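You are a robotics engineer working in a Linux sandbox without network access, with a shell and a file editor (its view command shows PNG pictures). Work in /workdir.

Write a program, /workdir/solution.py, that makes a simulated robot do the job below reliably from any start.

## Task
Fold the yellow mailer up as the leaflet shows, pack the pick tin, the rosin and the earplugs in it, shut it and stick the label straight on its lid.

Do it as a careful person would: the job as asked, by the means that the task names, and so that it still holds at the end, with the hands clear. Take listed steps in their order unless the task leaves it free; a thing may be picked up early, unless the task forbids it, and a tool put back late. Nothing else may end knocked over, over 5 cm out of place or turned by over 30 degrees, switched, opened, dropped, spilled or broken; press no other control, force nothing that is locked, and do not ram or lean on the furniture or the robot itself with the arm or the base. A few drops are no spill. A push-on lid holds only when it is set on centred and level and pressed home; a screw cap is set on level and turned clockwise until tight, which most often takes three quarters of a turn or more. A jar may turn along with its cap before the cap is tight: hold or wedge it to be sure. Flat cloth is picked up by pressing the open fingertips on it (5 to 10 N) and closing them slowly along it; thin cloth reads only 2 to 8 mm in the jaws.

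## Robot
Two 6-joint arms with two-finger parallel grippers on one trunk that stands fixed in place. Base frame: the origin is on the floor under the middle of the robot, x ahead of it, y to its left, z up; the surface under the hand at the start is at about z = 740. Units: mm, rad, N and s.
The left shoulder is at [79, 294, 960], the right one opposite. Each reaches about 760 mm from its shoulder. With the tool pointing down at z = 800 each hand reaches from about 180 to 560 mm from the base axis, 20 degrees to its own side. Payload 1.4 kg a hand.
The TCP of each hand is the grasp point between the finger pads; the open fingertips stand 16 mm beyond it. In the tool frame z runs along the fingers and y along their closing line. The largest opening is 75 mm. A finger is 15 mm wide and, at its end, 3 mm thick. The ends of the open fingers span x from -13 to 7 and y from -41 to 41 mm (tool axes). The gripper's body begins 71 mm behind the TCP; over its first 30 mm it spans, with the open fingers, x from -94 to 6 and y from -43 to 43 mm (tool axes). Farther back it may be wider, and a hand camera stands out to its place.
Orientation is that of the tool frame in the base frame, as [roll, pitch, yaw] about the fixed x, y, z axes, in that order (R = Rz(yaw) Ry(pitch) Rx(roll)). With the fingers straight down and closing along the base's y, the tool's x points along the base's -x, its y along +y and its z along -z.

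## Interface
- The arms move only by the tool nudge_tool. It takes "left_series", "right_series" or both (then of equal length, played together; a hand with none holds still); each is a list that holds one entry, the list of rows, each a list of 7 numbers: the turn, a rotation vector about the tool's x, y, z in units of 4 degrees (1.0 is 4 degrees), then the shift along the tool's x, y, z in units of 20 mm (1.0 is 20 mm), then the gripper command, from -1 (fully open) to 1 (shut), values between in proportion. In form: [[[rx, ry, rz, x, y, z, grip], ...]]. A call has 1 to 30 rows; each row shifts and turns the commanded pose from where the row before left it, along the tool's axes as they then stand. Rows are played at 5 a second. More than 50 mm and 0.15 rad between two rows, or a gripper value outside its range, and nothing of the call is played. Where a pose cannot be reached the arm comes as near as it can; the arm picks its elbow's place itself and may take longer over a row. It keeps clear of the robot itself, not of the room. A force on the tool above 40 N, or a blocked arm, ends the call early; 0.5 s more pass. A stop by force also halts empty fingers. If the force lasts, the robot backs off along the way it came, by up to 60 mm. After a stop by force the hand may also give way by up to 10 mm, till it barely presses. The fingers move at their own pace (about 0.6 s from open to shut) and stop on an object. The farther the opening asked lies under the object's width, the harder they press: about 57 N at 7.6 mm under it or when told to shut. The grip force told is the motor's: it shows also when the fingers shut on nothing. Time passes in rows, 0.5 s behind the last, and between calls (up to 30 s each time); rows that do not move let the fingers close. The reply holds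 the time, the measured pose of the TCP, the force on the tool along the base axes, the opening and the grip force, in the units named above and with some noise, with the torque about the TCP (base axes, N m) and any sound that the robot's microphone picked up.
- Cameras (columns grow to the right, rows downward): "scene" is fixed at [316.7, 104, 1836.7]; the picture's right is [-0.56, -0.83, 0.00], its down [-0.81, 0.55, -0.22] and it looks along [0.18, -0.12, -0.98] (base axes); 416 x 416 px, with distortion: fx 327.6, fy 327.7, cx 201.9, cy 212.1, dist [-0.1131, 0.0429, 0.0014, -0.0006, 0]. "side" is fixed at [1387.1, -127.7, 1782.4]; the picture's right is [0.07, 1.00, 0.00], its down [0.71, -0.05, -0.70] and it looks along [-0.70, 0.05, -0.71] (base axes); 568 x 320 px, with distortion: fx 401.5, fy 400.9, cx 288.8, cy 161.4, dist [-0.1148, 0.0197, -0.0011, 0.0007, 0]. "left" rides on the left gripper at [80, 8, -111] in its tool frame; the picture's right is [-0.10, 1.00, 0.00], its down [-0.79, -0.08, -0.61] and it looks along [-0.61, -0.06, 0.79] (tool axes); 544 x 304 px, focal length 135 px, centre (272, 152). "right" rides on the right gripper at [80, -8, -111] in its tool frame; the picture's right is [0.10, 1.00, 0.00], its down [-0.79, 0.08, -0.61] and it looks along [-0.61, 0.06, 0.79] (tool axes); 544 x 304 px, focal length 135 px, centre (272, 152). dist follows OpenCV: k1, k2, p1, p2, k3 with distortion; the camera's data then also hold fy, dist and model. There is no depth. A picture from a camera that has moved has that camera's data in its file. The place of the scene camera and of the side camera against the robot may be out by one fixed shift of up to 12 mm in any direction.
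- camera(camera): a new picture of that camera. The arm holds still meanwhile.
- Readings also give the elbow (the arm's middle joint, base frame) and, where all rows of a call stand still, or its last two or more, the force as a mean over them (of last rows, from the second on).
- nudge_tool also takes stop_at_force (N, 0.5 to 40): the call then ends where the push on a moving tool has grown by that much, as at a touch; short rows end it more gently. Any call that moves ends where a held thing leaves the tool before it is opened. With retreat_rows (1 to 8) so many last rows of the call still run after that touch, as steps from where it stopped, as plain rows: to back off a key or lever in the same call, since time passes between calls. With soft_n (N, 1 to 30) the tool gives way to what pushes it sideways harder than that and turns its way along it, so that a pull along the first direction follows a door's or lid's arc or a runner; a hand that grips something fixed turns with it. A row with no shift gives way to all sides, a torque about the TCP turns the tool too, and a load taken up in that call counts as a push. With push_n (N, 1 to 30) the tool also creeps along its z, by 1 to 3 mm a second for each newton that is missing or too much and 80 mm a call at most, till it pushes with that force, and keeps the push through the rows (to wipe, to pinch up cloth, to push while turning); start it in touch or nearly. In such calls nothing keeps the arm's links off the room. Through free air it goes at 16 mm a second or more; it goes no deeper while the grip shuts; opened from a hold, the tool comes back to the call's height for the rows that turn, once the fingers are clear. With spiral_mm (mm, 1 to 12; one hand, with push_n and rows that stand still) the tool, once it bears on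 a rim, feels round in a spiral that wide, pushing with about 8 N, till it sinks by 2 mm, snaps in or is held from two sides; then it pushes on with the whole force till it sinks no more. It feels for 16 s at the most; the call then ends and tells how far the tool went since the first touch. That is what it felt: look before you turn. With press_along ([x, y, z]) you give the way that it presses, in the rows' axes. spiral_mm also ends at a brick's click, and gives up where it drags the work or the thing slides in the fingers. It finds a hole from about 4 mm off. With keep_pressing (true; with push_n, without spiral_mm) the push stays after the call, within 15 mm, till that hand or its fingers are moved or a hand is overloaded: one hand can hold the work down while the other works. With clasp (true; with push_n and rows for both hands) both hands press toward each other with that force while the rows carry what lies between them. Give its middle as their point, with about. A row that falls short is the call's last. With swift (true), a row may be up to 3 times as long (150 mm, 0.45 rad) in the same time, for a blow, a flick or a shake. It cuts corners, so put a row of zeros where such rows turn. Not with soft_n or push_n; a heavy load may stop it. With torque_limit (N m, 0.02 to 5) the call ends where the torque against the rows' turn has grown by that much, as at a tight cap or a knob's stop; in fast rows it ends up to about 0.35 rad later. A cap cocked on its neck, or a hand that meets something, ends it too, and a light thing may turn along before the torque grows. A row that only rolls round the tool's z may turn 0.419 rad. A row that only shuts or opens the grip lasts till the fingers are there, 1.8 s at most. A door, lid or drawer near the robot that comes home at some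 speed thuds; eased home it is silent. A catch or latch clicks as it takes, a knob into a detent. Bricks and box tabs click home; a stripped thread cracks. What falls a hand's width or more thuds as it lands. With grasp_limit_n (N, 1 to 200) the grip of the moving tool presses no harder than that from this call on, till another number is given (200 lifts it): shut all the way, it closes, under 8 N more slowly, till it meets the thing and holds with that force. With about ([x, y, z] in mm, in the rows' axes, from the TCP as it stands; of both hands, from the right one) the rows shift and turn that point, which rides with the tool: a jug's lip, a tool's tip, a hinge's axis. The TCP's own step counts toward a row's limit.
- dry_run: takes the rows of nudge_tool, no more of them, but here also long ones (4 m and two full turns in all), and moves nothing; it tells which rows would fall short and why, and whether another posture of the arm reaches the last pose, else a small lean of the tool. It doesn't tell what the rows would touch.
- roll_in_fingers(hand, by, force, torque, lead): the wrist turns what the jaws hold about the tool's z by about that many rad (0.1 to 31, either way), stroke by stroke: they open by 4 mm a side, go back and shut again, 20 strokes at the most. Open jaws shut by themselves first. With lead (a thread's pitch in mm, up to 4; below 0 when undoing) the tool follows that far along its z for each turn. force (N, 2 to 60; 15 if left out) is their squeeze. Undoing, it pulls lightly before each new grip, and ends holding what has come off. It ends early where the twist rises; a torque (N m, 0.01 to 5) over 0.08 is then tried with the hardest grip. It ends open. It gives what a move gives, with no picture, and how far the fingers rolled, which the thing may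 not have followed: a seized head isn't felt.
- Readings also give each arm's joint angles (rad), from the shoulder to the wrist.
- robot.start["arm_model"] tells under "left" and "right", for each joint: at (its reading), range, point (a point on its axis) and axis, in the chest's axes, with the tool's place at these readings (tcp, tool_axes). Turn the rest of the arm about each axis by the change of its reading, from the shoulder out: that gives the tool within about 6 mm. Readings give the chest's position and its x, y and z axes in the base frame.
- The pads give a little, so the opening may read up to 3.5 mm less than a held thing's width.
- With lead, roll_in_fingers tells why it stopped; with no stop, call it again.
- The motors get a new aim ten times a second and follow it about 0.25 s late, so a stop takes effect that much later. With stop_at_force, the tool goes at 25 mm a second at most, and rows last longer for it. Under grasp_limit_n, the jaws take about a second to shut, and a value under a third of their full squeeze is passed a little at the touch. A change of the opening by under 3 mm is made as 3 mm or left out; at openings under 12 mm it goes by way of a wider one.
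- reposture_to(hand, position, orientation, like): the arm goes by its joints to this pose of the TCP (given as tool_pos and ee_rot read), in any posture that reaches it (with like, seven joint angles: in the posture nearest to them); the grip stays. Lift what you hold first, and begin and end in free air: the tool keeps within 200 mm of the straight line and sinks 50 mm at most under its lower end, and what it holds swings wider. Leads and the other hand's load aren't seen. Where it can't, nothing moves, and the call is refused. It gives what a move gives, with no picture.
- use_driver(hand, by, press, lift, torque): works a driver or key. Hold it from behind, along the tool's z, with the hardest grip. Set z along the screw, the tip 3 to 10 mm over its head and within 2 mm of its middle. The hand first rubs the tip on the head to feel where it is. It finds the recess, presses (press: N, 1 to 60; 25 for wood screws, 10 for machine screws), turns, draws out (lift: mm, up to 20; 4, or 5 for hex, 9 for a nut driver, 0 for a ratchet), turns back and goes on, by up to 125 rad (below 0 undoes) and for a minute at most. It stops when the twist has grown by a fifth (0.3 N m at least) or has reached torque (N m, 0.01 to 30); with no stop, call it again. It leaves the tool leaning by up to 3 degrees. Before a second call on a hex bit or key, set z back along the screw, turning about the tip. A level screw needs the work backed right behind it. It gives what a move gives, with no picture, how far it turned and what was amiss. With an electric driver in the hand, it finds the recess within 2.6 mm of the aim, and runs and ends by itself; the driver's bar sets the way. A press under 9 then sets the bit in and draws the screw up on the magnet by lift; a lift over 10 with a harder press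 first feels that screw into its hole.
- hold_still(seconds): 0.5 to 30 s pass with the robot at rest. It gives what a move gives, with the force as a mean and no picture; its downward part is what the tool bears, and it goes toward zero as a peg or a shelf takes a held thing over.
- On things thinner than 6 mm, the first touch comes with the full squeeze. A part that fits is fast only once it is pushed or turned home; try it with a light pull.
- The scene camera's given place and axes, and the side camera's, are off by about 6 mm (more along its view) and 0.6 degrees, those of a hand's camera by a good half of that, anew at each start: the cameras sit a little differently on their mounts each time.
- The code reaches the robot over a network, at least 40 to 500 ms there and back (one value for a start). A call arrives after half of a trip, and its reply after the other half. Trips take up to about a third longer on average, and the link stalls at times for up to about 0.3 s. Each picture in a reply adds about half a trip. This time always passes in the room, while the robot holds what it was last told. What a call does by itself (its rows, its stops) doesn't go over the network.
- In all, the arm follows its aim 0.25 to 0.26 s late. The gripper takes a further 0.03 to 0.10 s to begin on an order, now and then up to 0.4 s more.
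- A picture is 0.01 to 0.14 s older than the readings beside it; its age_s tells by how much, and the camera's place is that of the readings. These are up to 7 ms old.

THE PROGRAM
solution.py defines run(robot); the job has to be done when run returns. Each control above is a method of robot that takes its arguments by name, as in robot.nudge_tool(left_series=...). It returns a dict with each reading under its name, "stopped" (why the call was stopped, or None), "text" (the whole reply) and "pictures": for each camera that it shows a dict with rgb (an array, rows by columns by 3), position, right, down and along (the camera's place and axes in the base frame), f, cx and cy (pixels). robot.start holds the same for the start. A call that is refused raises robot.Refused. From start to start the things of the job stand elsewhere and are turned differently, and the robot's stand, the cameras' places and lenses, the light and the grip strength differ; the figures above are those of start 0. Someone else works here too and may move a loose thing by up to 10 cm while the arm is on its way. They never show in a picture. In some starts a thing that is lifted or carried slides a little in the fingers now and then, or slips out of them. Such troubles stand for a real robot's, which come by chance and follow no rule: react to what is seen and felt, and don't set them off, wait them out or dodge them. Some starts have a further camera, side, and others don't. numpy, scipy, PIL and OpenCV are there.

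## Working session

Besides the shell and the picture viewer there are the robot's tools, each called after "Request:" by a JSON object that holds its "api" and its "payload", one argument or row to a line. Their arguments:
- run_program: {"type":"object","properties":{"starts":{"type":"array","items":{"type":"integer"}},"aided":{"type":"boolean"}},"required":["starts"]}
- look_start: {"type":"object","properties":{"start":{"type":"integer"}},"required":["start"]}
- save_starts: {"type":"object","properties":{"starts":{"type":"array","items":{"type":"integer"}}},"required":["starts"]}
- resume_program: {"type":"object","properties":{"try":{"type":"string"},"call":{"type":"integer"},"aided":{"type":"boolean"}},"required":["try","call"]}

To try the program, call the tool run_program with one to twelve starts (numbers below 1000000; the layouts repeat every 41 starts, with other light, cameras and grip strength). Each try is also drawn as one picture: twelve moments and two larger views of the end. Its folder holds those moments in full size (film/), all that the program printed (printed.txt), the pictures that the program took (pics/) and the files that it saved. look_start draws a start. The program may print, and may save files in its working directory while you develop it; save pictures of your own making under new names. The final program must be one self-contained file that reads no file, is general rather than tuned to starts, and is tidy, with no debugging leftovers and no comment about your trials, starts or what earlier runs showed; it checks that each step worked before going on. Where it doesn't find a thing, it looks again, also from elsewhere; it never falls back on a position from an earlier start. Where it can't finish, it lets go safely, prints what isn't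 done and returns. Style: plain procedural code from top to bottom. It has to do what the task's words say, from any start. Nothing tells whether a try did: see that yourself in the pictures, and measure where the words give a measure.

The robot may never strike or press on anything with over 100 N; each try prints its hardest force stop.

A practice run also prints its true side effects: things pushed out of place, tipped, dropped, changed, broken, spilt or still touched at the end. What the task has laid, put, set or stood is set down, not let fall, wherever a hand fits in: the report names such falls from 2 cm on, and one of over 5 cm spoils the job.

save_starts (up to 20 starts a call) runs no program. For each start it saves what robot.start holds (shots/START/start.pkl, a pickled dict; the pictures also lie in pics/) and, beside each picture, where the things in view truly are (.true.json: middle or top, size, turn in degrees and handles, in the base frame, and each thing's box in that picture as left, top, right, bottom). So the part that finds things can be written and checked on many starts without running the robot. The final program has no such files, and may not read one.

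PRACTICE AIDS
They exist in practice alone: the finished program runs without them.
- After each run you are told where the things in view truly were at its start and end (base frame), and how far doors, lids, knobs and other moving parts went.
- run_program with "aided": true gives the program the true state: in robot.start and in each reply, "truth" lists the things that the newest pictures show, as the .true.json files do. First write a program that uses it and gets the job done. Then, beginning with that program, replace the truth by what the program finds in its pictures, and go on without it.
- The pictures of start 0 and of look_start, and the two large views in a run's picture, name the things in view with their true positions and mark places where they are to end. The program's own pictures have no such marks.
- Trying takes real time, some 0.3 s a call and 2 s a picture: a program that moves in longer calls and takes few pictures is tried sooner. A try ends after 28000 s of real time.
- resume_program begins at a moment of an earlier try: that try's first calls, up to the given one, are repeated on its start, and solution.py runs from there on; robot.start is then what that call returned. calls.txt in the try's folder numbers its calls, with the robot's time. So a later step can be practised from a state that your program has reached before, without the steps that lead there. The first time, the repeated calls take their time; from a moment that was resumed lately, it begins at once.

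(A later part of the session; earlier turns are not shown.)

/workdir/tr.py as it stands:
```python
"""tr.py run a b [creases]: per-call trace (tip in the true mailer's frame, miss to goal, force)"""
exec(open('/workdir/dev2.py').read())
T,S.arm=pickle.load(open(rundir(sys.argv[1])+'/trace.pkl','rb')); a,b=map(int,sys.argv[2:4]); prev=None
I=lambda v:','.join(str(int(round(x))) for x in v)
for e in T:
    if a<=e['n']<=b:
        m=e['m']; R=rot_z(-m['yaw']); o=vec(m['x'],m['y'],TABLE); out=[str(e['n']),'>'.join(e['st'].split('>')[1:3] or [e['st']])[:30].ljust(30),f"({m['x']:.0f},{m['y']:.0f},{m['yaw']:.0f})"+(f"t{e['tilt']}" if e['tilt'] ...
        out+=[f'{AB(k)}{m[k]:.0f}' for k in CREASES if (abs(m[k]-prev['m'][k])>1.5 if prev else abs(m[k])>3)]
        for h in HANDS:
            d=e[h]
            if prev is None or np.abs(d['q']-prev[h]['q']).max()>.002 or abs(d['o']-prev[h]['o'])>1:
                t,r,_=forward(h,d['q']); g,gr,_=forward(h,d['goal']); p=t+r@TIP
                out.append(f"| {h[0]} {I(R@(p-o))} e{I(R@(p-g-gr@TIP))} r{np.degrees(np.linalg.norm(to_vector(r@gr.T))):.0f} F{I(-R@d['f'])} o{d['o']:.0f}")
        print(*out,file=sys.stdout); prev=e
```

```bash
cd /workdir && sed -n 404,424p src/40_fold.py | cat -n | sed -n 8,20p; grep -n "click" runs/095_start46/out.txt | cut -c1-100; python tr.py 095_start46 443 459 | cut -c1-190; python tr.py 095_start46 732 748 | cut -c1-150
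```

```text
     8	                set_jaws(hand, SHUT)
     9	                set_jaws(hand, 14)
    10	            else:
    11	                move(hand, palm_on_wall(hand, 3, cock=cock), step=4, rest=2)
    12	                move(hand, palm_on_wall(hand, 25, cock=cock), step=4, rest=2)
    13	        if S.clicks > clicks:
    14	            with contextlib.suppress(Mishap):
    15	                move(hand, palm_on_wall(hand, 8), palm_on_wall(hand, 24), jaws=20, step=4, rest=2)
    16	            break
    17	    move(hand, palm_on_wall(hand, height=82), step=6, rest=1)
    18	    set_jaws(hand, 26 if S.clicks > clicks else 60, rest=2)
    19	    if S.clicks == clicks:
    20	        S.mailer = bent({**S.mailer, hand + ' outer': 51}, hand + ' inner', 113)
38:  ! 448 attempt:82>fold_side:437>latch:414  ['heard: click, click']
46:  ! 528 attempt:82>fold_side:437>latch:415  ['heard: click, click']
443 fold_side:437>latch:414        (389,-1,-0) front83 back83 LFE90 LBE90 LW-13 LO90 LR68 LI110 RFE87 RBE88 | l 16,102,24 e1,-1,5 r1 F2,-4,-7 o15 | r -9,-37,3 e-5,-5,-2 r2 F1,2,-17 o0
444 fold_side:437>latch:415        (389,-1,-0) | l 18,104,25 e3,0,7 r0 F1,-1,-1 o13 | r -7,-36,5 e-4,-4,0 r1 F-1,2,-4 o0
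445 fold_side:437>latch:415        (389,-1,-0) LR73 LI107 | l 12,105,17 e-3,2,-2 r1 F2,-2,-27 o13 | r -8,-36,4 e-5,-4,-2 r2 F0,1,-15 o0
446 fold_side:437>latch:414        (389,-1,-0) LR75 LI105 | l 17,103,24 e2,-1,5 r1 F4,-3,-9 o13 | r -9,-36,3 e-5,-4,-2 r2 F1,2,-18 o0
447 fold_side:437>latch:415        (389,-1,-0) LR79 LI101 | l 13,105,17 e-2,1,-2 r1 F3,-3,-29 o14 | r -8,-36,4 e-5,-4,-2 r2 F1,1,-16 o0
448 fold_side:437>latch:414        (389,-1,-0) | l 17,103,23 e2,-2,5 r3 F8,-13,-11 o13 | r -8,-37,3 e-5,-5,-2 r2 F1,2,-18 o0
449 fold_side:437>latch:415        (395,-10,1) front86 back85 LR76 LI103 | l 17,102,25 e6,-11,6 r6 F-1,-1,-1 o14 | r -13,-27,6 e-3,-4,1 r1 F-1,0,-2 o0
450 fold_side:437>latch:415        (396,-10,2) | l 17,103,25 e0,1,0 r1 F0,0,0 o14 | r -16,-29,3 e-4,-6,-2 r2 F-1,1,-15 o0
451 fold_side:437>latch:418        (396,-10,2) | l 12,105,20 e0,-6,1 r2 F-1,5,-18 o20 | r -16,-29,3 e-4,-7,-3 r2 F3,2,-17 o0
452 fold_side:437>latch:420        (396,-10,2) | l 13,108,24 e1,-3,3 r1 F0,2,0 o20
453 fold_side:437>latch:421        (396,-10,2) | l 13,108,24 e1,-2,3 r1 F0,1,-1 o26
454 fold_side:437>latch:424        (396,-10,2) LR74 LI105 | l 10,112,110 e-2,2,-4 r2 F0,1,1 o26
455 fold_side:444>let_go:60        (396,-10,2) | l 11,112,111 e-1,2,-3 r2 F-1,-1,1 o26 | r -14,-30,6 e2,0,0 r1 F-2,-1,-2 o0
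456 fold_side:444>let_go:61        (396,-10,2) | r -15,-31,40 e1,-2,0 r1 F1,0,1 o0
457 attempt:82><lambda             (396,-10,2) | l 0,225,164 e-1,-1,4 r3 F0,0,1 o75 | r -14,-31,41 e2,-1,0 r1 F0,0,1 o0
458 attempt:82><lambda             (396,-10,2) | l 5,225,168 e4,-1,8 r1 F-3,2,0 o75
459 attempt:82><lambda             (396,-10,2) | l 4,225,167 e4,-1,7 r1 F-1,1,-1 o75 | r -11,-204,159 e0,0,-1 r1 F-2,-1,-1 o75
735 stick_label:73>peel_label:22   (382,-33,27) front89 back91 lid91 tuck88 LFE90 LBE90 LW95 LO90 LR73 LI106 RFE90 RBE90 RW90 RO90 RR80 RI99 | l 95,19
737 stick_label:73>peel_label:23   (382,-33,27) | r -270,-378,105 e-1,0,0 r0 F0,3,0 o42
739 stick_label:73>peel_label:27   (382,-33,27) | r -242,-383,67 e-1,2,-3 r1 F1,1,-1 o42
740 stick_label:73>peel_label:28   (382,-33,27) | r -241,-382,67 e0,3,-3 r1 F1,1,1 o42
741 stick_label:73>peel_label:28   (382,-33,27) | r -241,-386,71 e0,-1,1 r0 F1,1,1 o42
742 stick_label:73>peel_label:28   (382,-33,27) | l 95,198,159 e-1,2,-1 r0 F-1,1,0 o75 | r -242,-385,69 e-1,0,-1 r0 F1,-1,-1 o42
743 stick_label:73>peel_label:29   (382,-33,27) | r -219,-391,99 e-1,-1,1 r0 F0,-1,1 o42
744 stick_label:73>peel_label:31   (382,-33,27) | l 94,199,159 e-1,3,-1 r0 F0,1,0 o75 | r -235,-384,83 e-2,3,-2 r0 F0,0,-1 o0
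745 stick_label:73>peel_label:33   (382,-33,27) | l 95,199,159 e-1,3,-1 r0 F1,0,1 o75 | r -210,-392,177 e0,0,2 r0 F0,0,0 o0
747 withdraw:73                    (382,-33,27) | l 95,199,160 e0,0,1 r0 F0,1,0 o75
748 withdraw:73                    (382,-33,27) | r -210,-393,178 e0,0,0 r0 F0,0,1 o14
```

```bash
cd /workdir; cat src/30_survey.py; cat src/90_run.py; cat solution.py
```

```text
# ---------------------------------------------------------------- getting one's bearings

def hand_tool(hand, yaw=0, tilt=0, roll=0, spin=0):
    """The orientation for the left hand, or its mirror image for the right."""
    side = SIDE[hand]
    return tool(side * yaw, tilt, side * roll, side * spin)


def home(hand):
    return Way(vec(260, SIDE[hand] * 330, 960), hand_tool(hand, 0, 10))


def looking_at(target, rot, distance):
    return Way(np.array(target, float), rot, tip=EYE + distance * GAZE)


def look(hand, way, jaws=None):
    (travel if hasattr(S, 'mailer') else swing)(hand, way, jaws=jaws, rest=1)
    return snap(hand)


def survey():
    """Find the blank and learn from it how far each arm is from where it reads."""
    for number in range(4):
        play({hand: plan_swing(hand, [home(hand)]) for hand in HANDS})
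        views = [snap('scene')] * (number > 0)
        for hand in HANDS:
            views.append(look(hand, Way(vec(330, SIDE[hand] * (170 - 30 * number), 960), hand_tool(hand, -25))))
            swing(hand, home(hand))
        score, mailer = find_blank(views)
        if score < 0.45:
            continue
        target, views = on_panel('bottom', 30, 0, mailer=mailer), []
        for hand in HANDS:
            for *angles, aside in ((-30, 0, 0, 0, 0), (-20, 10, 0, 70, 0), (-20, 15, -30, 90, 60), (0, 10, -45, 0, -40),
                                   (-40, 30, 0, -30, 0), (-30, 10, 0, -80, 0), (-30, -15, 0, 0, 100)):
                rot = hand_tool(hand, *angles)
                distance = (TABLE + 95 - target[2] + (rot @ (EYE - TIP))[2]) / -(rot @ GAZE)[2]
                for nearer in (0, 50, 100, 150):
                    way = looking_at(target + (0, SIDE[hand] * (aside + nearer), 0), rot, min(distance, 330))
                    way = way._replace(point=way.point + UP * max(0, distance - 330) * -(rot @ GAZE)[2])
                    if joints_for(hand, way, slack=1) is not None:
                        views.append(look(hand, way))
                        break
            swing(hand, home(hand))
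        mailer, agree = fit_arms(views, mailer)
        if agree > 0.85:
            S.mailer = mailer
            return
    raise GiveUp('the flat mailer was not found')


# ---------------------------------------------------------------- the job

def prepare():
    survey()
    seek_label()
    S.work = np.clip(S.mailer['x'], 345, 385), max(corners_of(S.things['feeder'])[:, 1].max() + 330, 0)
    travel('right', home('right'))
    make_room()
    observe()


def raise_walls():
    for wall in ('back', 'front'):
        achieve(f'raising the {wall} wall', lambda: S.mailer[wall] > 70, lambda: raise_wall(wall),
                wall, f'{RAISING[wall][0]} {wall} ear', 'left wing', tries=5)


def fold_ears():
    for wall, hand in itertools.product(('back', 'front'), HANDS):
        ear = f'{hand} {wall} ear'
        achieve(f'folding in the {ear}', lambda: S.mailer[ear] > 72, lambda: fold_ear(hand, wall), ear, wall)
    for wall in ('back', 'front'):
        achieve(f'straightening the {wall} wall', lambda: S.mailer[wall] > 79, lambda: straighten(wall), wall,
                tries=2, needed=False)


def fold_sides():
    for hand in HANDS:
        clicks = S.clicks
        achieve(f'folding the {hand} side', lambda: S.clicks > clicks and S.mailer[hand + ' outer'] > 72,
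                lambda: fold_side(hand), hand + ' outer', hand + ' inner', tries=8)
        S.latched.append(hand)
        S.mailer.update({f'{hand} {name}': 90 for name in ('outer', 'rim', 'inner')})


def pack_items():
    put_at(385, 10, 0, within=(25, 6))
    for name in PACKED:
        achieve(f'packing the {name}', lambda: lies_in_box(name), lambda: pack(name))
        achieve(f'putting the {name} right', lambda: name not in S.fallen, lambda: put_right(name),
                tries=2, needed=False)


def shut_box():
    put_at(388, 10, 2, within=(25, 7))
    for hand in HANDS:
        wing = hand + ' wing'
        achieve(f'folding the {wing}', lambda: S.mailer[wing] > 82, lambda: fold_wing(hand), wing)
    achieve('shutting the lid', lambda: S.mailer['lid'] > 81, shut_lid, 'lid')


def label_box():
    achieve('sticking the label on', label_on_lid, stick_label, 'lid', tries=3)
    achieve('rubbing the label down', lambda: S.rubbed and label_on_lid(), rub_label, 'lid', tries=2)
    achieve('pressing the lid home', lambda: S.mailer['lid'] > 85, press_lid, 'lid', tries=3)


def put_back():
    """Lay whatever is in the hands down where it was taken from, and draw back."""
    for hand, arm in S.arm.items():
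        with contextlib.suppress(Mishap):
            if arm.load:
                take_over(hand)
                travel(hand, raised(arm.source, 50))
                move(hand, arm.source, step=6, rest=1)
                arm.load = []
    withdraw()


STEPS = prepare, raise_walls, fold_ears, fold_sides, pack_items, shut_box, label_box


def run(robot):
    begin(robot)
    for number, step in enumerate(STEPS):
        try:
            step()
        except (GiveUp, Mishap, robot.Refused) as trouble:
            undone = ', '.join(later.__name__.replace('_', ' ') for later in STEPS[number:])
            print(f'Stopped: {trouble}. Not done: {undone}.')
            put_back()
            return
exec(open('/workdir/dev2.py').read())
run=full(cheat=False)
```

```bash
cd /workdir; cat src/10_motion.py; cat src/25_paths.py
```

```text
"""Fold the mailer, pack it, shut it and label it.

Lengths are in mm, forces in N, angles of poses and creases in degrees.
"""
import contextlib
import itertools
import re
from collections import namedtuple
from types import SimpleNamespace

import cv2
import numpy as np
from scipy.ndimage import map_coordinates
from scipy.sparse.csgraph import dijkstra
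from scipy.spatial.distance import cdist
from scipy.spatial.transform import Rotation

HANDS = ('left', 'right')
SIDE = {'left': 1, 'right': -1}
OTHER = {'left': 'right', 'right': 'left'}
TABLE = 740.0
UP = np.array([0.0, 0.0, 1.0])

S = SimpleNamespace()  # the robot and all that is known so far


class Mishap(Exception):
    """A move did not go as planned; its step may be tried again."""


class OutOfReach(Mishap):
    """The robot came only as near to a pose as it could."""


class GiveUp(Exception):
    """A step of the job cannot be done."""


# ---------------------------------------------------------------- geometry

def turn(axis, rad):
    x, y, z = axis
    k = np.array([[0, -z, y], [z, 0, -x], [-y, x, 0]])
    return np.eye(3) + np.sin(rad) * k + (1 - np.cos(rad)) * k @ k


def rot_x(deg):
    return turn((1, 0, 0), np.radians(deg))


def rot_y(deg):
    return turn((0, 1, 0), np.radians(deg))


def rot_z(deg):
    return turn((0, 0, 1), np.radians(deg))


def from_vector(vector):
    size = np.linalg.norm(vector)
    return turn(vector / size, size) if size > 1e-12 else np.eye(3)


def to_vector(rot):
    return Rotation.from_matrix(rot).as_rotvec()


def vec(*values):
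    return np.array(values, float)


def unit(vector):
    return vector / np.linalg.norm(vector, axis=-1, keepdims=True).clip(1e-9)


def limited(vector, size):
    return unit(vector) * min(np.linalg.norm(vector), size)


def cos(deg):
    return np.cos(np.radians(deg))


def sin(deg):
    return np.sin(np.radians(deg))


def wrap(deg, period=360):
    return (deg + period / 2) % period - period / 2


def between(*keys, parts=5):
    return [values for start, end in zip(keys, keys[1:]) for values in np.linspace(start, end, parts + 1)[1:]]


def tool(yaw=0, tilt=0, roll=0, spin=0):
    """Tool pointing down, its fingers tilted ahead and rolled to the left, all turned by yaw."""
    return rot_z(yaw) @ rot_x(roll) @ rot_y(-tilt) @ np.diag([-1.0, 1, -1]) @ rot_z(spin)


# ---------------------------------------------------------------- arms

JOINTS = [0, 1, 3, 4, 5, 6]                         # the readings that belong to real joints
STIFFNESS = vec(80, 80, 80, 10, 10, 10)             # N m / rad
STICTION = vec(4.5, 14, 11, 7, 7.5, 7) / 1000       # rad by which a joint trails its aim
TIP = vec(0, 0, 14)                                 # end of the shut fingers in the tool frame
EYE, GAZE = vec(80, 0, -111), vec(-0.61, 0, 0.79)   # place and axis of the hand's camera in the tool frame
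OPEN, SHUT = 75, 0
SLACK = 15                                          # degrees that the tool may be off where a joint is at its end
POSTURES = vec(0.5, 0.7, 1.4, 0.7, 1.57, 1.2), vec(0.5, 0.7, 1.4, 0.7, 1.57, -1.2)

Way = namedtuple('Way', 'point rot force tip jaws', defaults=((0, 0, 0), TIP, None))
Box = namedtuple('Box', 'middle yaw size')
STAND = Box(vec(0, 0, 825), 0, (320, 900, 50))      # the plate that carries the arms


def read_arm(hand):
    model = S.reading['arm_model'][hand]
    chest = np.array(S.reading['chest position'])
    return SimpleNamespace(
        at=np.array(model['at'])[JOINTS], limits=np.array(model['range'])[JOINTS],
        points=np.array(model['point'])[JOINTS] + chest, axes=unit(np.array(model['axis'])[JOINTS]),
        tcp=np.array(model['tcp']) + chest, rot=Rotation.from_matrix(np.array(model['tool_axes']).T).as_matrix(),
        aim=read_pose(hand), astray=False, offset=np.zeros(6), mount=np.zeros(6),
        opening=OPEN, load=[], source=None, holding=None)


def forward(hand, q):
    """Place, orientation and Jacobian of the TCP."""
    arm = S.arm[hand]
    rot, shift, points, axes = np.eye(3), np.zeros(3), [], []
    for point, axis, angle in zip(arm.points, arm.axes, q - arm.at):
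        points.append(rot @ point + shift)
        axes.append(rot @ axis)
        rot = rot @ turn(axis, angle)
        shift = points[-1] - rot @ point
    tcp = rot @ arm.tcp + shift
    return tcp, rot @ arm.rot, np.vstack([np.cross(axes, tcp - points).T, np.transpose(axes)])


def joint_range(hand):
    arm = S.arm[hand]
    return (arm.limits + arm.offset[:, None] + [0.03, -0.03]).T


def clear_of_stand(way):
    """The way with the tool leaning ahead as far as its camera needs to keep off the robot's stand."""
    lever = way.rot @ (EYE - way.tip)
    eye = way.point + lever
    lack = STAND.size[0] / 2 + 47 - max(0, eye[2] - 885) - eye[0]
    return way._replace(rot=rot_y(np.degrees(max(lack, 0) / max(lever[2], 60))) @ way.rot)


def joints_for(hand, way, near=None, slack=SLACK):
    """Joint angles that put the tip at its point, with the tool turned as asked or at most slack degrees
    otherwise; None where there are none."""
    low, high = joint_range(hand)
    way, best = clear_of_stand(way), (slack, None)
    for q in (S.arm[hand].goal if near is None else near, *POSTURES):
        for count in range(40):
            tcp, rot, jacobian = forward(hand, q)
            miss, twist = way.point - tcp - rot @ way.tip, to_vector(way.rot @ rot.T)
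            weight, damping = (200, 25) if count < 8 else (25, 500)
            jacobian = np.vstack([jacobian[:3] + np.cross(jacobian[3:].T, rot @ way.tip).T, weight * jacobian[3:]])
            for _ in range(2):
                change = np.linalg.solve(jacobian.T @ jacobian + damping * np.eye(6),
                                         jacobian.T @ np.r_[miss, weight * twist])
                jacobian[:, ((q <= low) & (change < 0)) | ((q >= high) & (change > 0))] = 0
            if np.abs(change).max() < 2e-4 and (count > 8 or np.linalg.norm(twist) < 1e-3):
                break
            q = np.clip(q + change * min(1, 0.4 / np.abs(change).max()), low, high)
        askew = np.degrees(np.linalg.norm(twist))
        if np.linalg.norm(miss) < 1.5 and askew < best[0]:
            best = askew, q
            if near is not None or askew < 1:
                break
    return best[1]


def read_joints(hand):
    return np.array(S.reading[hand + '_joint angles'])[JOINTS]


def read_pose(hand):
    return (np.array(S.reading[hand + '_tool_pos']),
            Rotation.from_euler('xyz', S.reading[hand + '_ee_rot']).as_matrix())


def where(hand, tip=TIP):
    """Where a point of the tool really is, and how the tool is turned."""
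    tcp, rot, _ = forward(hand, read_joints(hand) + S.arm[hand].offset)
    return Way(tcp + rot @ tip, rot, tip=tip)


def lag(hand):
    """The way from the fingertips to where they are meant to be."""
    tcp, rot, _ = forward(hand, S.arm[hand].goal)
    return tcp + rot @ TIP - where(hand).point


def felt(hand):
    return np.array(S.reading.get(hand + '_mean force', S.reading[hand + '_contact_force']))


def opening(hand):
    return S.reading[hand + '_opening']


def take_over(hand):
    """Plan on from where the arm has come to rest."""
    arm = S.arm[hand]
    arm.goal, arm.force, arm.drift = read_joints(hand) + arm.offset, np.zeros(3), np.zeros(6)


def motor_aim(hand, motors):
    arm = S.arm[hand]
    return *forward(hand, np.clip(motors, *(arm.limits + [0.005, -0.005]).T))[:2], arm.opening


def aim_for(hand, q, force, tip):
    """The pose to command so that the soft arm rests at q while its tip pushes with this force."""
    arm = S.arm[hand]
    arm.drift = np.clip(arm.drift + (q - arm.goal) / 0.004, -1, 1)
    arm.goal, arm.force = q, force
    _, rot, jacobian = forward(hand, q)
    torque = (jacobian[:3].T @ force + jacobian[3:].T @ np.cross(rot @ tip, force)) / 1000
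    motors = q - arm.offset + torque / STIFFNESS + arm.drift * STICTION
    return motor_aim(hand, motors)


def plan(hand, ways, step):
    """Aims that lead the tip along straight lines through these ways."""
    arm, aims = S.arm[hand], []
    for way in ways:
        arm.opening = arm.opening if way.jaws is None else way.jaws
        tcp, rot, _ = forward(hand, arm.goal)
        point, force, twist = tcp + rot @ way.tip, arm.force, to_vector(rot.T @ way.rot)
        rows = np.linalg.norm([way.point - point, twist, way.force - force], axis=1) / (step, 0.1, 4)
        rows = max(1, int(np.ceil(rows.max() - 0.02)))
        for share in np.arange(1, rows + 1) / rows:
            partway = Way(point + share * (way.point - point), rot @ from_vector(share * twist), tip=way.tip)
            q = joints_for(hand, partway, arm.goal)
            if q is None or np.abs(q - arm.goal).max() > 0.7:
                take_over(hand)
                raise Mishap(f'the {hand} hand cannot reach {np.round(partway.point)}')
            aims.append(aim_for(hand, q, force + share * (way.force - force), way.tip))
    return aims


def in_steps(hand, aims):
    """These aims, with more in between where a row cannot go that far."""
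    steps, (start, axes) = [], S.arm[hand].aim
    for tcp, rot, jaws in aims:
        twist = to_vector(axes.T @ rot)
        parts = int(max(np.linalg.norm(tcp - start) / 49, np.linalg.norm(twist) / 0.147)) + 1
        steps += [(start + share * (tcp - start), axes @ from_vector(share * twist), jaws)
                  for share in np.arange(1, parts + 1) / parts]
        start, axes = tcp, rot
    return steps


def row_to(hand, tcp, rot, jaws):
    (start, axes), S.arm[hand].aim = S.arm[hand].aim, (tcp, rot)
    return [*(np.degrees(to_vector(axes.T @ rot)) / 4).tolist(), *(axes.T @ (tcp - start) / 20).tolist(),
            float(1 - 2 * jaws / OPEN)]


def play(aims, rest=0, **options):
    """Play the aims of one or both hands. Any stop takes the aims of both hands away,
    so a hand that holds something down is given its own back."""
    moving, trouble = list(aims), None
    while any(aims.values()) or rest:
        aims = {hand: in_steps(hand, aims[hand]) for hand in aims}
        count, rest = max(map(len, aims.values())) + rest, 0
        for hand, steps in aims.items():
            steps += (steps[-1:] or [(*S.arm[hand].aim, S.arm[hand].opening)]) * (count - len(steps))
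        S.reading = S.robot.nudge_tool(**options, **{hand + '_series': [[row_to(hand, *aim) for aim in steps[:30]]]
                                                     for hand, steps in aims.items()})
        S.clicks += S.reading['text'].count('click')
        stop = S.reading['stopped']
        lost = re.search(r'row (\d+).*held thing left', stop or '')
        aims = {hand: steps[int(lost[1]) - 1 if lost else 30:] for hand, steps in aims.items()}
        if stop:
            for hand in HANDS:
                aims.setdefault(hand, [] if trouble else [(*S.arm[hand].aim, S.arm[hand].opening)])
                S.arm[hand].aim, S.arm[hand].astray = read_pose(hand), True
        if not lost and (stop or 'out of reach' in S.reading['text']):
            for hand in HANDS if trouble else moving:
                S.arm[hand].aim, S.arm[hand].astray = read_pose(hand), True
                take_over(hand)
            aims = {hand: aims[hand] for hand in aims if not trouble and hand not in moving}
            trouble, options = Mishap(stop) if stop else OutOfReach('a pose was out of reach'), {}
    if trouble:
        raise trouble


def renew_aim(hand):
    """Rows are steps from the robot's own aim, which a stop leaves only roughly known. In free air it is set anew."""
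    tcp, rot = S.arm[hand].aim
    with contextlib.suppress(S.robot.Refused):
        S.reading = S.robot.reposture_to(hand=hand, position=tcp.tolist(), like=S.reading[hand + '_joint angles'],
                                         orientation=Rotation.from_matrix(rot).as_euler('xyz').tolist())
        S.arm[hand].astray = bool(S.reading['stopped'])


def move(hand, *ways, step=30, rest=0, jaws=None, **options):
    """Lead the tip along straight lines, by step mm a row."""
    if jaws is not None:
        S.arm[hand].opening = jaws
    play({hand: plan(hand, ways, step)}, rest, **options)


def plan_swing(hand, ways):
    """Aims that turn all joints evenly from way to way."""
    arm, aims = S.arm[hand], []
    for way in ways:
        start, end = arm.goal, joints_for(hand, way)
        if end is None:
            take_over(hand)
            raise Mishap(f'the {hand} hand cannot reach {np.round(way.point)}')
        rows = int(np.linalg.norm((end - start) * vec(1.3, 1, 1, 1, 1, 1)) / 0.12) + 1
        aims += [aim_for(hand, start + (end - start) * row / rows, np.zeros(3), TIP) for row in range(1, rows + 1)]
    return aims


def swing(hand, *ways, rest=0, jaws=None):
    """Go through free air."""
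    if jaws is not None:
        S.arm[hand].opening = jaws
    play({hand: plan_swing(hand, ways)}, rest)


def settle(hand, within=1.5):
    """Take up what the joints' friction has left of the last move."""
    arm = S.arm[hand]
    for _ in range(3):
        miss = arm.goal - arm.offset - read_joints(hand)
        if np.linalg.norm(forward(hand, arm.goal)[0] - where(hand, np.zeros(3)).point) < within:
            return
        off = np.abs(miss) > 0.002
        onward = arm.drift * miss > 0
        drift = np.where(onward, arm.drift + miss / STICTION, 0.9 * np.sign(miss))
        arm.drift = np.where(off, drift, 0).clip(-2.5, 2.5)
        play({hand: [motor_aim(hand, arm.goal - arm.offset + arm.drift * STICTION)]}, rest=1)


def follow(hand, ways, across, extra=0):
    """Take the ways one by one; while a load keeps the tip off its place along the direction across, push harder.
    Gives the extra force that it has come to."""
    for way in ways:
        move(hand, way._replace(force=way.force + extra * across), step=10, rest=1)
        extra = np.clip(extra + (way.point - where(hand, way.tip).point) @ across / 9, -3, 3)
    return extra


def set_jaws(hand, width, rest=3, **options):
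    S.arm[hand].opening = width
    with contextlib.suppress(OutOfReach):
        play({hand: []}, rest, **options)


def wait(seconds):
    S.reading = S.robot.hold_still(seconds=seconds)


def begin(robot):
    S.robot, S.reading = robot, robot.start
    S.arm = {hand: read_arm(hand) for hand in HANDS}
    S.things, S.clicks, S.latched, S.fallen, S.rubbed = {'stand': STAND}, 0, [], set(), False
    for hand in HANDS:
        take_over(hand)


# ---------------------------------------------------------------- ways through free air

FINGER = [(0, 2, 10, 6), (-8, 3, -2, 9), (-2, 5, -18, 9), (-20, 4, -14, 9), (-34, 6, -28, 10), (-6, 9, -38, 13),
          (-50, 9, -42, 12), (-28, 12, -52, 15), (-2, 13, -58, 14), (-68, 12, -56, 14), (-88, 13, -62, 13)]
RAIL = [(x, y, -82, 16) for x in (-82, -56, -32, -6) for y in (-37, -12, 12, 37)]
MOTORS = [(-44, 0, -112, 34), (-44, 0, -140, 34), (-44, 0, -168, 34)]
CAMERA = [(82, 0, -112, 22), (52, 0, -120, 12), (28, 0, -122, 12), (2, 0, -122, 14)]


def arm_balls(hand):
    """Balls that fill an arm's shape: for each joint, the centres and radii of those that it carries."""
    arm = S.arm[hand]
    shoulder, elbow, wrist, hinge = arm.points[1:5]
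    knee = wrist + 0.97 * turn(arm.axes[3], 0.24) @ (elbow - wrist)
    fingers = [(x, side * (y + arm.opening / 2), z, radius) for x, y, z, radius in FINGER for side in (1, -1)]
    balls = np.array(fingers + RAIL + MOTORS + CAMERA + arm.load, float)
    return {1: (np.linspace(shoulder, elbow, 7), np.full(7, 44)), 2: (np.linspace(knee, wrist, 8), np.full(8, 38)),
            3: (np.array([hinge + 30 * arm.axes[4], (wrist + hinge) / 2]), np.full(2, 38)),
            5: (arm.tcp + balls[:, :3] @ arm.rot.T, balls[:, 3])}


def balls_at(hand, postures):
    """The balls' centres for each of these postures, and their radii."""
    arm, balls = S.arm[hand], arm_balls(hand)
    rot, shift, centres = np.eye(3)[None], np.zeros((1, 3)), []
    for joint, angles in enumerate((np.atleast_2d(postures) - arm.at).T):
        pivot = rot @ arm.points[joint] + shift
        rot = rot @ Rotation.from_rotvec(np.outer(angles, arm.axes[joint])).as_matrix()
        shift = pivot - rot @ arm.points[joint]
        if joint in balls:
            centres.append(balls[joint][0] @ rot.transpose(0, 2, 1) + shift[:, None])
    return np.concatenate(centres, axis=1), np.concatenate([radii for _, radii in balls.values()])


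def card_distance(points, mailer, skip=()):
    """How far the points are from the mailer; 80 stands for more."""
    distance = np.full(points.shape[:-1], 80.0)
    for name, (rot, shift) in unfold(mailer).items():
        local, corners = (points - shift) @ rot, np.array(PANELS[name].outline, float)
        near = np.linalg.norm(local - local.clip((*corners.min(axis=0), 0), (*corners.max(axis=0), 0)), axis=-1) < 80
        if name not in skip and near.any():
            sides, offsets = np.roll(corners, -1, axis=0) - corners, local[near][:, None, :2] - corners
            cross = sides[:, 0] * offsets[..., 1] - sides[:, 1] * offsets[..., 0]
            shares = ((offsets * sides).sum(axis=-1) / (sides ** 2).sum(axis=-1)).clip(0, 1)
            beside = np.linalg.norm(offsets - shares[..., None] * sides, axis=-1).min(axis=1)
            beside[(cross >= 0).all(axis=1) | (cross <= 0).all(axis=1)] = 0
            distance[near] = np.minimum(distance[near], np.hypot(beside, local[near][:, 2]) - CARD / 2)
    return distance


def box_distance(points, box):
    local = (points - box.middle) @ rot_z(box.yaw)
    return np.linalg.norm((np.abs(local) - np.array(box.size) / 2).clip(0), axis=-1)


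def room(hand, postures, skip=()):
    """For each posture, how far the arm keeps from all around it that is not named in skip."""
    centres, radii = balls_at(hand, postures)
    others, sizes = balls_at(OTHER[hand], S.arm[OTHER[hand]].goal)
    gaps = [(cdist(centres.reshape(-1, 3), others[0]) - sizes).min(axis=1).reshape(centres.shape[:2]),
            card_distance(centres, S.mailer, skip), centres[..., 2] - TABLE + 100 * ('table' in skip)]
    gaps += [box_distance(centres, box) for name, box in S.things.items() if name not in skip]
    return (np.min(gaps, axis=0) - radii).min(axis=1)


def stations(start, end, step):
    return np.linspace(start, end, int(np.linalg.norm((end - start) * vec(1.3, 1, 1, 1, 1, 1)) / step) + 2)


def route(hand, end):
    """The postures of a short way to the end that keeps clear of everything."""
    arm, chance = S.arm[hand], np.random.default_rng(1)
    ends = np.array([arm.goal, end])
    tight, places = room(hand, ends), balls_at(hand, ends)[0]

    def is_clear(postures, margin):
        away = np.linalg.norm(balls_at(hand, postures)[0][:, None] - places, axis=-1).mean(axis=-1)
        return room(hand, postures) > np.minimum(margin, (tight - 2 + away * margin / 150).min(axis=1))

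    if is_clear(stations(*ends, 0.04), 25).all():
        return [end]
    nodes = [*ends, joints_for(hand, home(hand))]
    for posture in ends:
        tcp, rot, _ = forward(hand, posture)
        for back, up, out in itertools.product((0, 50, 110), (0, 50, 120), (0, 100)):
            point = tcp + rot @ TIP - back * rot[:, 2] + (0, SIDE[hand] * out, up)
            nodes.append(joints_for(hand, Way(point, rot), posture))
    nodes = np.array([node for node in nodes if node is not None])
    for margin in (25, 18, 12, 6):
        blend = chance.random((50, 1))
        more = blend * chance.choice(nodes, 50) + (1 - blend) * chance.choice(nodes, 50)
        more += chance.normal(0, 0.2, more.shape)
        usable = np.vstack([nodes[2:], more.clip(*joint_range(hand))])
        usable = np.vstack([ends, usable[is_clear(usable, margin)]])
        lengths, tried = cdist(usable, usable) + 0.3, set()
        for _ in range(400):
            before, path = dijkstra(lengths, indices=1, return_predecessors=True)[1], [0]
            while before[path[-1]] >= 0:
                path.append(before[path[-1]])
            if path[-1] != 1:
                break
            legs = [leg for leg in zip(path, path[1:]) if leg not in tried]
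            if not legs:
                return usable[path[1:]]
            leg = min(legs, key=min)
            tried.add(leg)
            if not is_clear(stations(*usable[list(leg)], 0.04), margin).all():
                lengths[leg] = lengths[leg[::-1]] = 0
    raise Mishap(f'the {hand} hand finds no free way')


def travel(hand, way, jaws=None, rest=0):
    """Go round all that is in the way; the jaws take their opening on the way."""
    def go():
        aims = []
        for posture in route(hand, end):
            aims += aims[-1:] + [aim_for(hand, q, np.zeros(3), TIP) for q in stations(arm.goal, posture, 0.12)[1:]]
        play({hand: aims}, rest)

    arm, end = S.arm[hand], joints_for(hand, way)
    if end is None:
        raise Mishap(f'the {hand} hand cannot reach {np.round(way.point)}')
    if jaws is not None:
        arm.opening = jaws
    try:
        go()
    except OutOfReach:
        go()
    if arm.astray:
        renew_aim(hand)
```

```bash
cd /workdir; cat src/38_observe.py; grep -n "swing\|def withdraw" -A0 src/*.py fake2.py dev2.py lib.py; sed -n '/^def withdraw/,/^def mailer_pose/p' src/40_fold.py
```

```text
# ---------------------------------------------------------------- looking at the work

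LOOKOUTS = (0, 215, 160, -10, 20), (-60, 240, 190, -25, 5), (20, 260, 200, -15, 10)   # x, y, z, yaw, tilt

# Places to look down from; together they cover the table on either side of the mailer.
ITEM_SEARCH = [(380, 290), (260, 320), (520, 300), (400, 430), (400, 170), (280, 170), (560, 160)]
LABEL_SEARCH = [(380, -420), (380, -300), (330, -520), (480, -450)]


def lookout(hand, number=0):
    x, y, z, *angles = LOOKOUTS[number]
    point = vec(np.clip(S.mailer['x'], 345, 430) + x, S.mailer['y'] + SIDE[hand] * y, TABLE + z)
    return Way(point, hand_tool(hand, *angles))


def loose_creases():
    """The creases that have been bent and that no latched side wall holds."""
    held = ('front', 'back', *S.latched) if S.latched else ()
    return [name for name in CREASES if S.mailer[name] > 10 and name.split()[0] not in held and 'rim' not in name]


def observe(*changed):
    """Look at the mailer with both hands; changed names the creases that may be far from what is expected.
    As long as the views do not bear out what is made of them, look from elsewhere too."""
    S.views, best = [], (0, None)
    for number in range(len(LOOKOUTS)):
        for hand in HANDS:
            attempt('looking', lambda: travel(hand, lookout(hand, number), None if S.arm[hand].load else OPEN, rest=1))
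        S.views += [snap(hand) for hand in HANDS]
        snap('scene')
        mailer = track(S.views, S.mailer, list(dict.fromkeys([*changed, *loose_creases() * (number > 0)])))
        best = max(best, (agreement(S.views, mailer), mailer), key=lambda pair: pair[0])
        if best[0] > 0.6:
            break
    if best[0] < 0.4:
        raise GiveUp('the mailer is not to be seen as it should be')
    S.mailer = best[1]


def glance(hand, *changed):
    """Follow the mailer with one picture from a hand that waits beside it."""
    views = [snap(hand)]
    mailer = track(views, S.mailer, changed)
    if agreement(views, mailer) > 0.5:
        S.mailer.update({name: mailer[name] for name in ('x', 'y', 'yaw', *changed)})


def first_roomy(hand, ways):
    """The first of these ways in which the arm keeps well clear of everything."""
    for way in ways:
        posture = joints_for(hand, way)
        if posture is not None and room(hand, posture)[0] > 15:
            return way
    raise Mishap(f'the {hand} hand has no room to look')


def seek(name, places, floor=TABLE):
    """Find a thing, looking down from one of these places after the other and then from right above it."""
    def look_down(x, y, within):
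        above = np.clip(x, 230, 520)
        rot = hand_tool(hand, 0, np.clip((above - 400) / 6, -15, 20))
        ways = [Way(vec(above, y + SIDE[hand] * aside, floor), rot, tip=TIP + (15, 0, 110))
                for aside in range(0, 161, 40)]
        view = look(hand, first_roomy(hand, ways), OPEN)
        return find_label(view) if name == 'label' else find_item(view, name, vec(x, y, floor), within)

    hand = 'right' if name == 'label' else 'left'
    for place in places:
        with contextlib.suppress(Mishap):
            box, exact = look_down(*place, 220)
            if box and (not exact or np.hypot(*(box.middle[:2] - place)) > 50):
                box, exact = look_down(*box.middle[:2], 60)
            if exact:
                return box
    raise GiveUp(f'no view shows the {name}')


def seek_item(name):
    known = [S.things.pop(name).middle[:2]] if name in S.things else []
    S.things[name] = seek(name, known + ITEM_SEARCH)
    return S.things[name]


def seek_label():
    known = [S.label.middle[:2]] if hasattr(S, 'label') else []
    S.label = seek('label', known + LABEL_SEARCH, TABLE + LABEL_HEIGHT)
    middle = S.label.middle + rot_z(S.label.yaw) @ (38, 0, -LABEL_HEIGHT / 2)
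    S.things.update(feeder=Box(middle, S.label.yaw, FEEDER), label=S.label)
src/10_motion.py:313:def plan_swing(hand, ways):
--
src/10_motion.py:326:def swing(hand, *ways, rest=0, jaws=None):
--
src/10_motion.py:330:    play({hand: plan_swing(hand, ways)}, rest)
--
src/20_vision.py:40:SWINGS = {'inner': (0, 181), 'wing': (-24, 111), 'lid': (1, 92), 'tuck': (0, 151)}   # others swing from 0 to 110
--
src/30_survey.py:20:    (travel if hasattr(S, 'mailer') else swing)(hand, way, jaws=jaws, rest=1)
--
src/30_survey.py:27:        play({hand: plan_swing(hand, [home(hand)]) for hand in HANDS})
--
src/30_survey.py:31:            swing(hand, home(hand))
--
src/30_survey.py:47:            swing(hand, home(hand))
--
src/40_fold.py:66:def withdraw():
--
src/60_lid.py:98:def swing_lid(upright, jaws):
--
src/60_lid.py:128:    swing_lid(upright, jaws)
--
fake2.py:20:    for h in HANDS: swing(h,home(h))
def withdraw():
    """Draw both hands back from whatever they were doing; one that carries nothing opens a little first."""
    for hand in sorted(HANDS, key=lambda hand: S.arm[hand].holding is not None):
        take_over(hand)
        S.arm[hand].holding = None
        with contextlib.suppress(Mishap):
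            if not S.arm[hand].load:
                set_jaws(hand, min(OPEN, opening(hand) + 14), grasp_limit_n=200)
        for margin in (15, 8, 3):
            with contextlib.suppress(Mishap):
                if room(hand, S.arm[hand].goal)[0] < margin:
                    move(hand, raised(backed_off(where(hand), 35), 20), step=10)


def attempt(what, step):
    try:
        step()
    except Mishap as trouble:
        print(f'{what}: {trouble}')
        withdraw()


def achieve(what, is_done, step, *creases, tries=4, needed=True):
    """Take a step, look at these creases, and take it again until it is seen to have worked."""
    for _ in range(tries):
        if is_done():
            return
        attempt(what, step)
        observe(*creases)
    if needed and not is_done():
        raise GiveUp(what)


def mailer_pose():
```

```bash
cd /workdir; cat fake2.py; cat fk.sh; cat res.py; cat runs/095_start51/out.txt | tail -30; cat runs/095_start51/printed.txt | tail -30
```

```text
"""python fake2.py N..: whole job on a perfect-tracking stand-in; reports reach failures and tight gaps"""
import os,sys
_d=f'/tmp/fk{os.getpid()}'; os.makedirs(_d,exist_ok=True); os.chdir(_d)
exec(open('/workdir/dev2.py').read())
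TH=pickle.load(open('/workdir/v/things.pkl','rb'))
class Fake:
    Refused=Exception
    def __init__(s,n): s.start=pickle.load(open(f'/workdir/shots/{n}/start.pkl','rb'))
    def __getattr__(s,k):
        def f(**a):
            r=dict(S.reading); r.update(stopped=None,text='click' if 'latch' in stack() else '',truth=[]); r['time']+=.7+a.get('seconds',0)+.2*max([len(v[0]) for x,v in a.items() if 'series' in x]+[0])
            for h in HANDS:
                q=S.arm[h].goal-S.arm[h].offset; j=np.zeros(7); j[JOINTS]=q; t,R,_=forward(h,q)
                r.update({h+'_joint angles':j,h+'_tool_pos':t,h+'_ee_rot':Rotation.from_matrix(R).as_euler('xyz'),h+'_contact_force':-np.array(S.arm[h].force),h+'_opening':max(2.1 if 'pack' not in stack() else ITEMS[[k for k in PACKED if k not in DONE][0]][1],S.arm[h].opening)}); r.pop(h+'_mean force',None)
            return r
        return f
snap=lambda c:None
def survey():
    t=TH[N]['yellow mailer']; S.mailer=flat_mailer(*t['centre'][:2],wrap(t['yaw']+90))
    for h in HANDS: swing(h,home(h))
def track(v,m,k): return S.mailer
def agreement(v,m): return 1
def find_thing(v,name,near,within):
    if name=='label': t=TH[N][name]; return Box(vec(*t['centre']),wrap(t['yaw']+90),LABEL),True
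    if name in S.things: POS[name]=S.things[name]
    t=TH[N].get(name) or dict(centre=(230,250,748),yaw=-90); return POS.setdefault(name,Box(vec(*t['centre']),t['yaw'],ITEMS[name])),True
tint=lambda v,n:0
project=lambda v,p:0
sample=lambda a,b:-1
_lay=lay_label
def lay_label(): _lay(); DONE.append('label')
def label_on_lid(): return 'label' in DONE
def find_label(v): return find_thing(v,'label',0,0)
_pack=pack
def pack(name): _pack(name); DONE.append(name)
def lies_in_box(name): return name in DONE
_push=push_item
def push_item(name,x,y): _push(name,x,y); POS[name]=S.things[name]; G['pushes']=G.get('pushes',0)+1
_aim=aim_for
def aim_for(h,q,force,tip):
    c,r=balls_at(h,q); o,ro=balls_at(OTHER[h],S.arm[OTHER[h]].goal); st=stack(); key='>'.join(x.split(':')[0] for x in st.split('>')[:3])
    g={'arm':(cdist(c[0],o[0])-ro-r[:,None]).min()}
    for k,b in S.things.items():
        if not(k in ITEMS and('push_item' in st or 'pick_up' in st)) and not(k in('label','feeder') and 'peel' in st): g[k]=(box_distance(c[0],b)-r).min()
    g['forearm-card']=(card_distance(c[0,:17],S.mailer)-r[:17]).min()
    if q[2]<0.75: G[h[0]+' '+key+' STRETCH']=min(q[2]*100,G.get(h[0]+' '+key+' STRETCH',99))
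    for k,v in g.items():
        if v<LIM and 'together' not in st: G[h[0]+' '+key+' '+k]=min(v,G.get(h[0]+' '+key+' '+k,99))
    return _aim(h,q,force,tip)
_jf=joints_for
def joints_for(h,way,near=None,slack=SLACK):
    q=_jf(h,way,near,slack)
    if q is not None and sys._getframe(1).f_code.co_name=='plan':
        e=np.degrees(np.linalg.norm(to_vector(forward(h,q)[1].T@way.rot))); key='>'.join(x.split(':')[0] for x in stack().split('>')[:3])+' SLACK'
        if e>4: G[key]=max(e,G.get(key,0))
    return q
mark=lambda n:None; LIM=float(os.environ.get('LIM',4))
for N in map(int,sys.argv[1:]):
    S.__dict__.clear(); G={}; POS={}; DONE=[]; D.stage=0; D.n=0; D.t0=time.time(); full()(Fake(N)); o=[l for l in open('out.txt').read().split('\n') if l and not l.startswith('   V') and 'click' not in l]
    print(N,np.round(S.work),'\n  '.join(l[:200] for l in o),'\n    ',{k:round(v) for k,v in G.items()},file=sys.stdout)
#!/bin/bash
# fk.sh "2 3" "8 9": offline job on two cores
(LIM=${LIM:--3} python fake2.py $1 > a.txt 2>&1 &  LIM=${LIM:--3} python fake2.py $2 > b.txt 2>&1; wait); cat a.txt b.txt | tr -d '\000' | grep -av "^ *$" | sed "s/attempt>//g; s/'[lr] raise_wall>pry[a-z>]* arm': -9,\? \?//g; s/'l [a-z_>]* forearm-card': -[0-9]*,\? \?//g; s/'//g; s/real [0-9]* cpu [0-9]*//" | cut -c1-330 | uniq
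"""res.py run: one line per start"""
exec(open('/workdir/dev2.py').read())
for d in sorted(glob.glob(f'/workdir/runs/{sys.argv[1]}_*')):
    T,S.arm=pickle.load(open(d+'/trace.pkl','rb')); m=T[-1]['m']; L=open(d+'/out.txt').read().split('\n')
    bad=[f'{AB(k)}{m[k]:.0f}' for k in CREASES if abs(m[k]-90)>(3 if k.split()[-1] not in('rim','inner','wing') else 14)]
    lid=[e['m']['lid'] for e in T if 'label' in e['st'] or 'press_lid' in e['st']]
    lab=[l for l in L if '; label' in l]
    print(d.split('start')[-1],f"lid{m['lid']:.0f}(min {min(lid or [0]):.0f})",*bad,f"maxtuck{max(e['m']['tuck'] for e in T if e['m']):.0f}",lab[-1].split('; ')[-1] if lab else '',[l[:170] for l in L if 'FAILED' in l],[l[6:70] for l in L if 'MSG' in l])
  ! 53 survey:45>look:20  ['left hand out of reach, approached as far as the arm can: row 15 (row 15: the arm would meet the other arm; short by 6.0 mm and 0.035 rad)']
FAILED OutOfReach('a pose was out of reach') prepare:6>survey:57>survey:45>look:20>swing:330>play:294
end call 54 t 122 real 106 cpu 3
    views.append(look(hand, way))
                 ~~~~^^^^^^^^^^^
  File "/workdir/src/30_survey.py", line 20, in look
    (travel if hasattr(S, 'mailer') else swing)(hand, way, jaws=jaws, rest=1)
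    ~~~~~~~~~~~~~~~~~~~~~~~~~~~~~~~~~~~~~~~~~~~^^^^^^^^^^^^^^^^^^^^^^^^^^^^^^
  File "/workdir/src/10_motion.py", line 330, in swing
    play({hand: plan_swing(hand, ways)}, rest)
    ~~~~^^^^^^^^^^^^^^^^^^^^^^^^^^^^^^^^^^^^^^
  File "/workdir/src/10_motion.py", line 294, in play
    raise trouble
<run_path>.OutOfReach: a pose was out of reach

During handling of the above exception, another exception occurred:

Traceback (most recent call last):
  File "<string>", line 107, in run
  File "/workdir/src/90_run.py", line 69, in put_back
    withdraw()
    ~~~~~~~~^^
  File "/workdir/src/40_fold.py", line 76, in withdraw
    if room(hand, S.arm[hand].goal)[0] < margin:
       ~~~~^^^^^^^^^^^^^^^^^^^^^^^^
  File "/workdir/src/25_paths.py", line 63, in room
    card_distance(centres, S.mailer, skip), centres[..., 2] - TABLE + 100 * ('table' in skip)]
                           ^^^^^^^^
AttributeError: 'types.SimpleNamespace' object has no attribute 'mailer'
```

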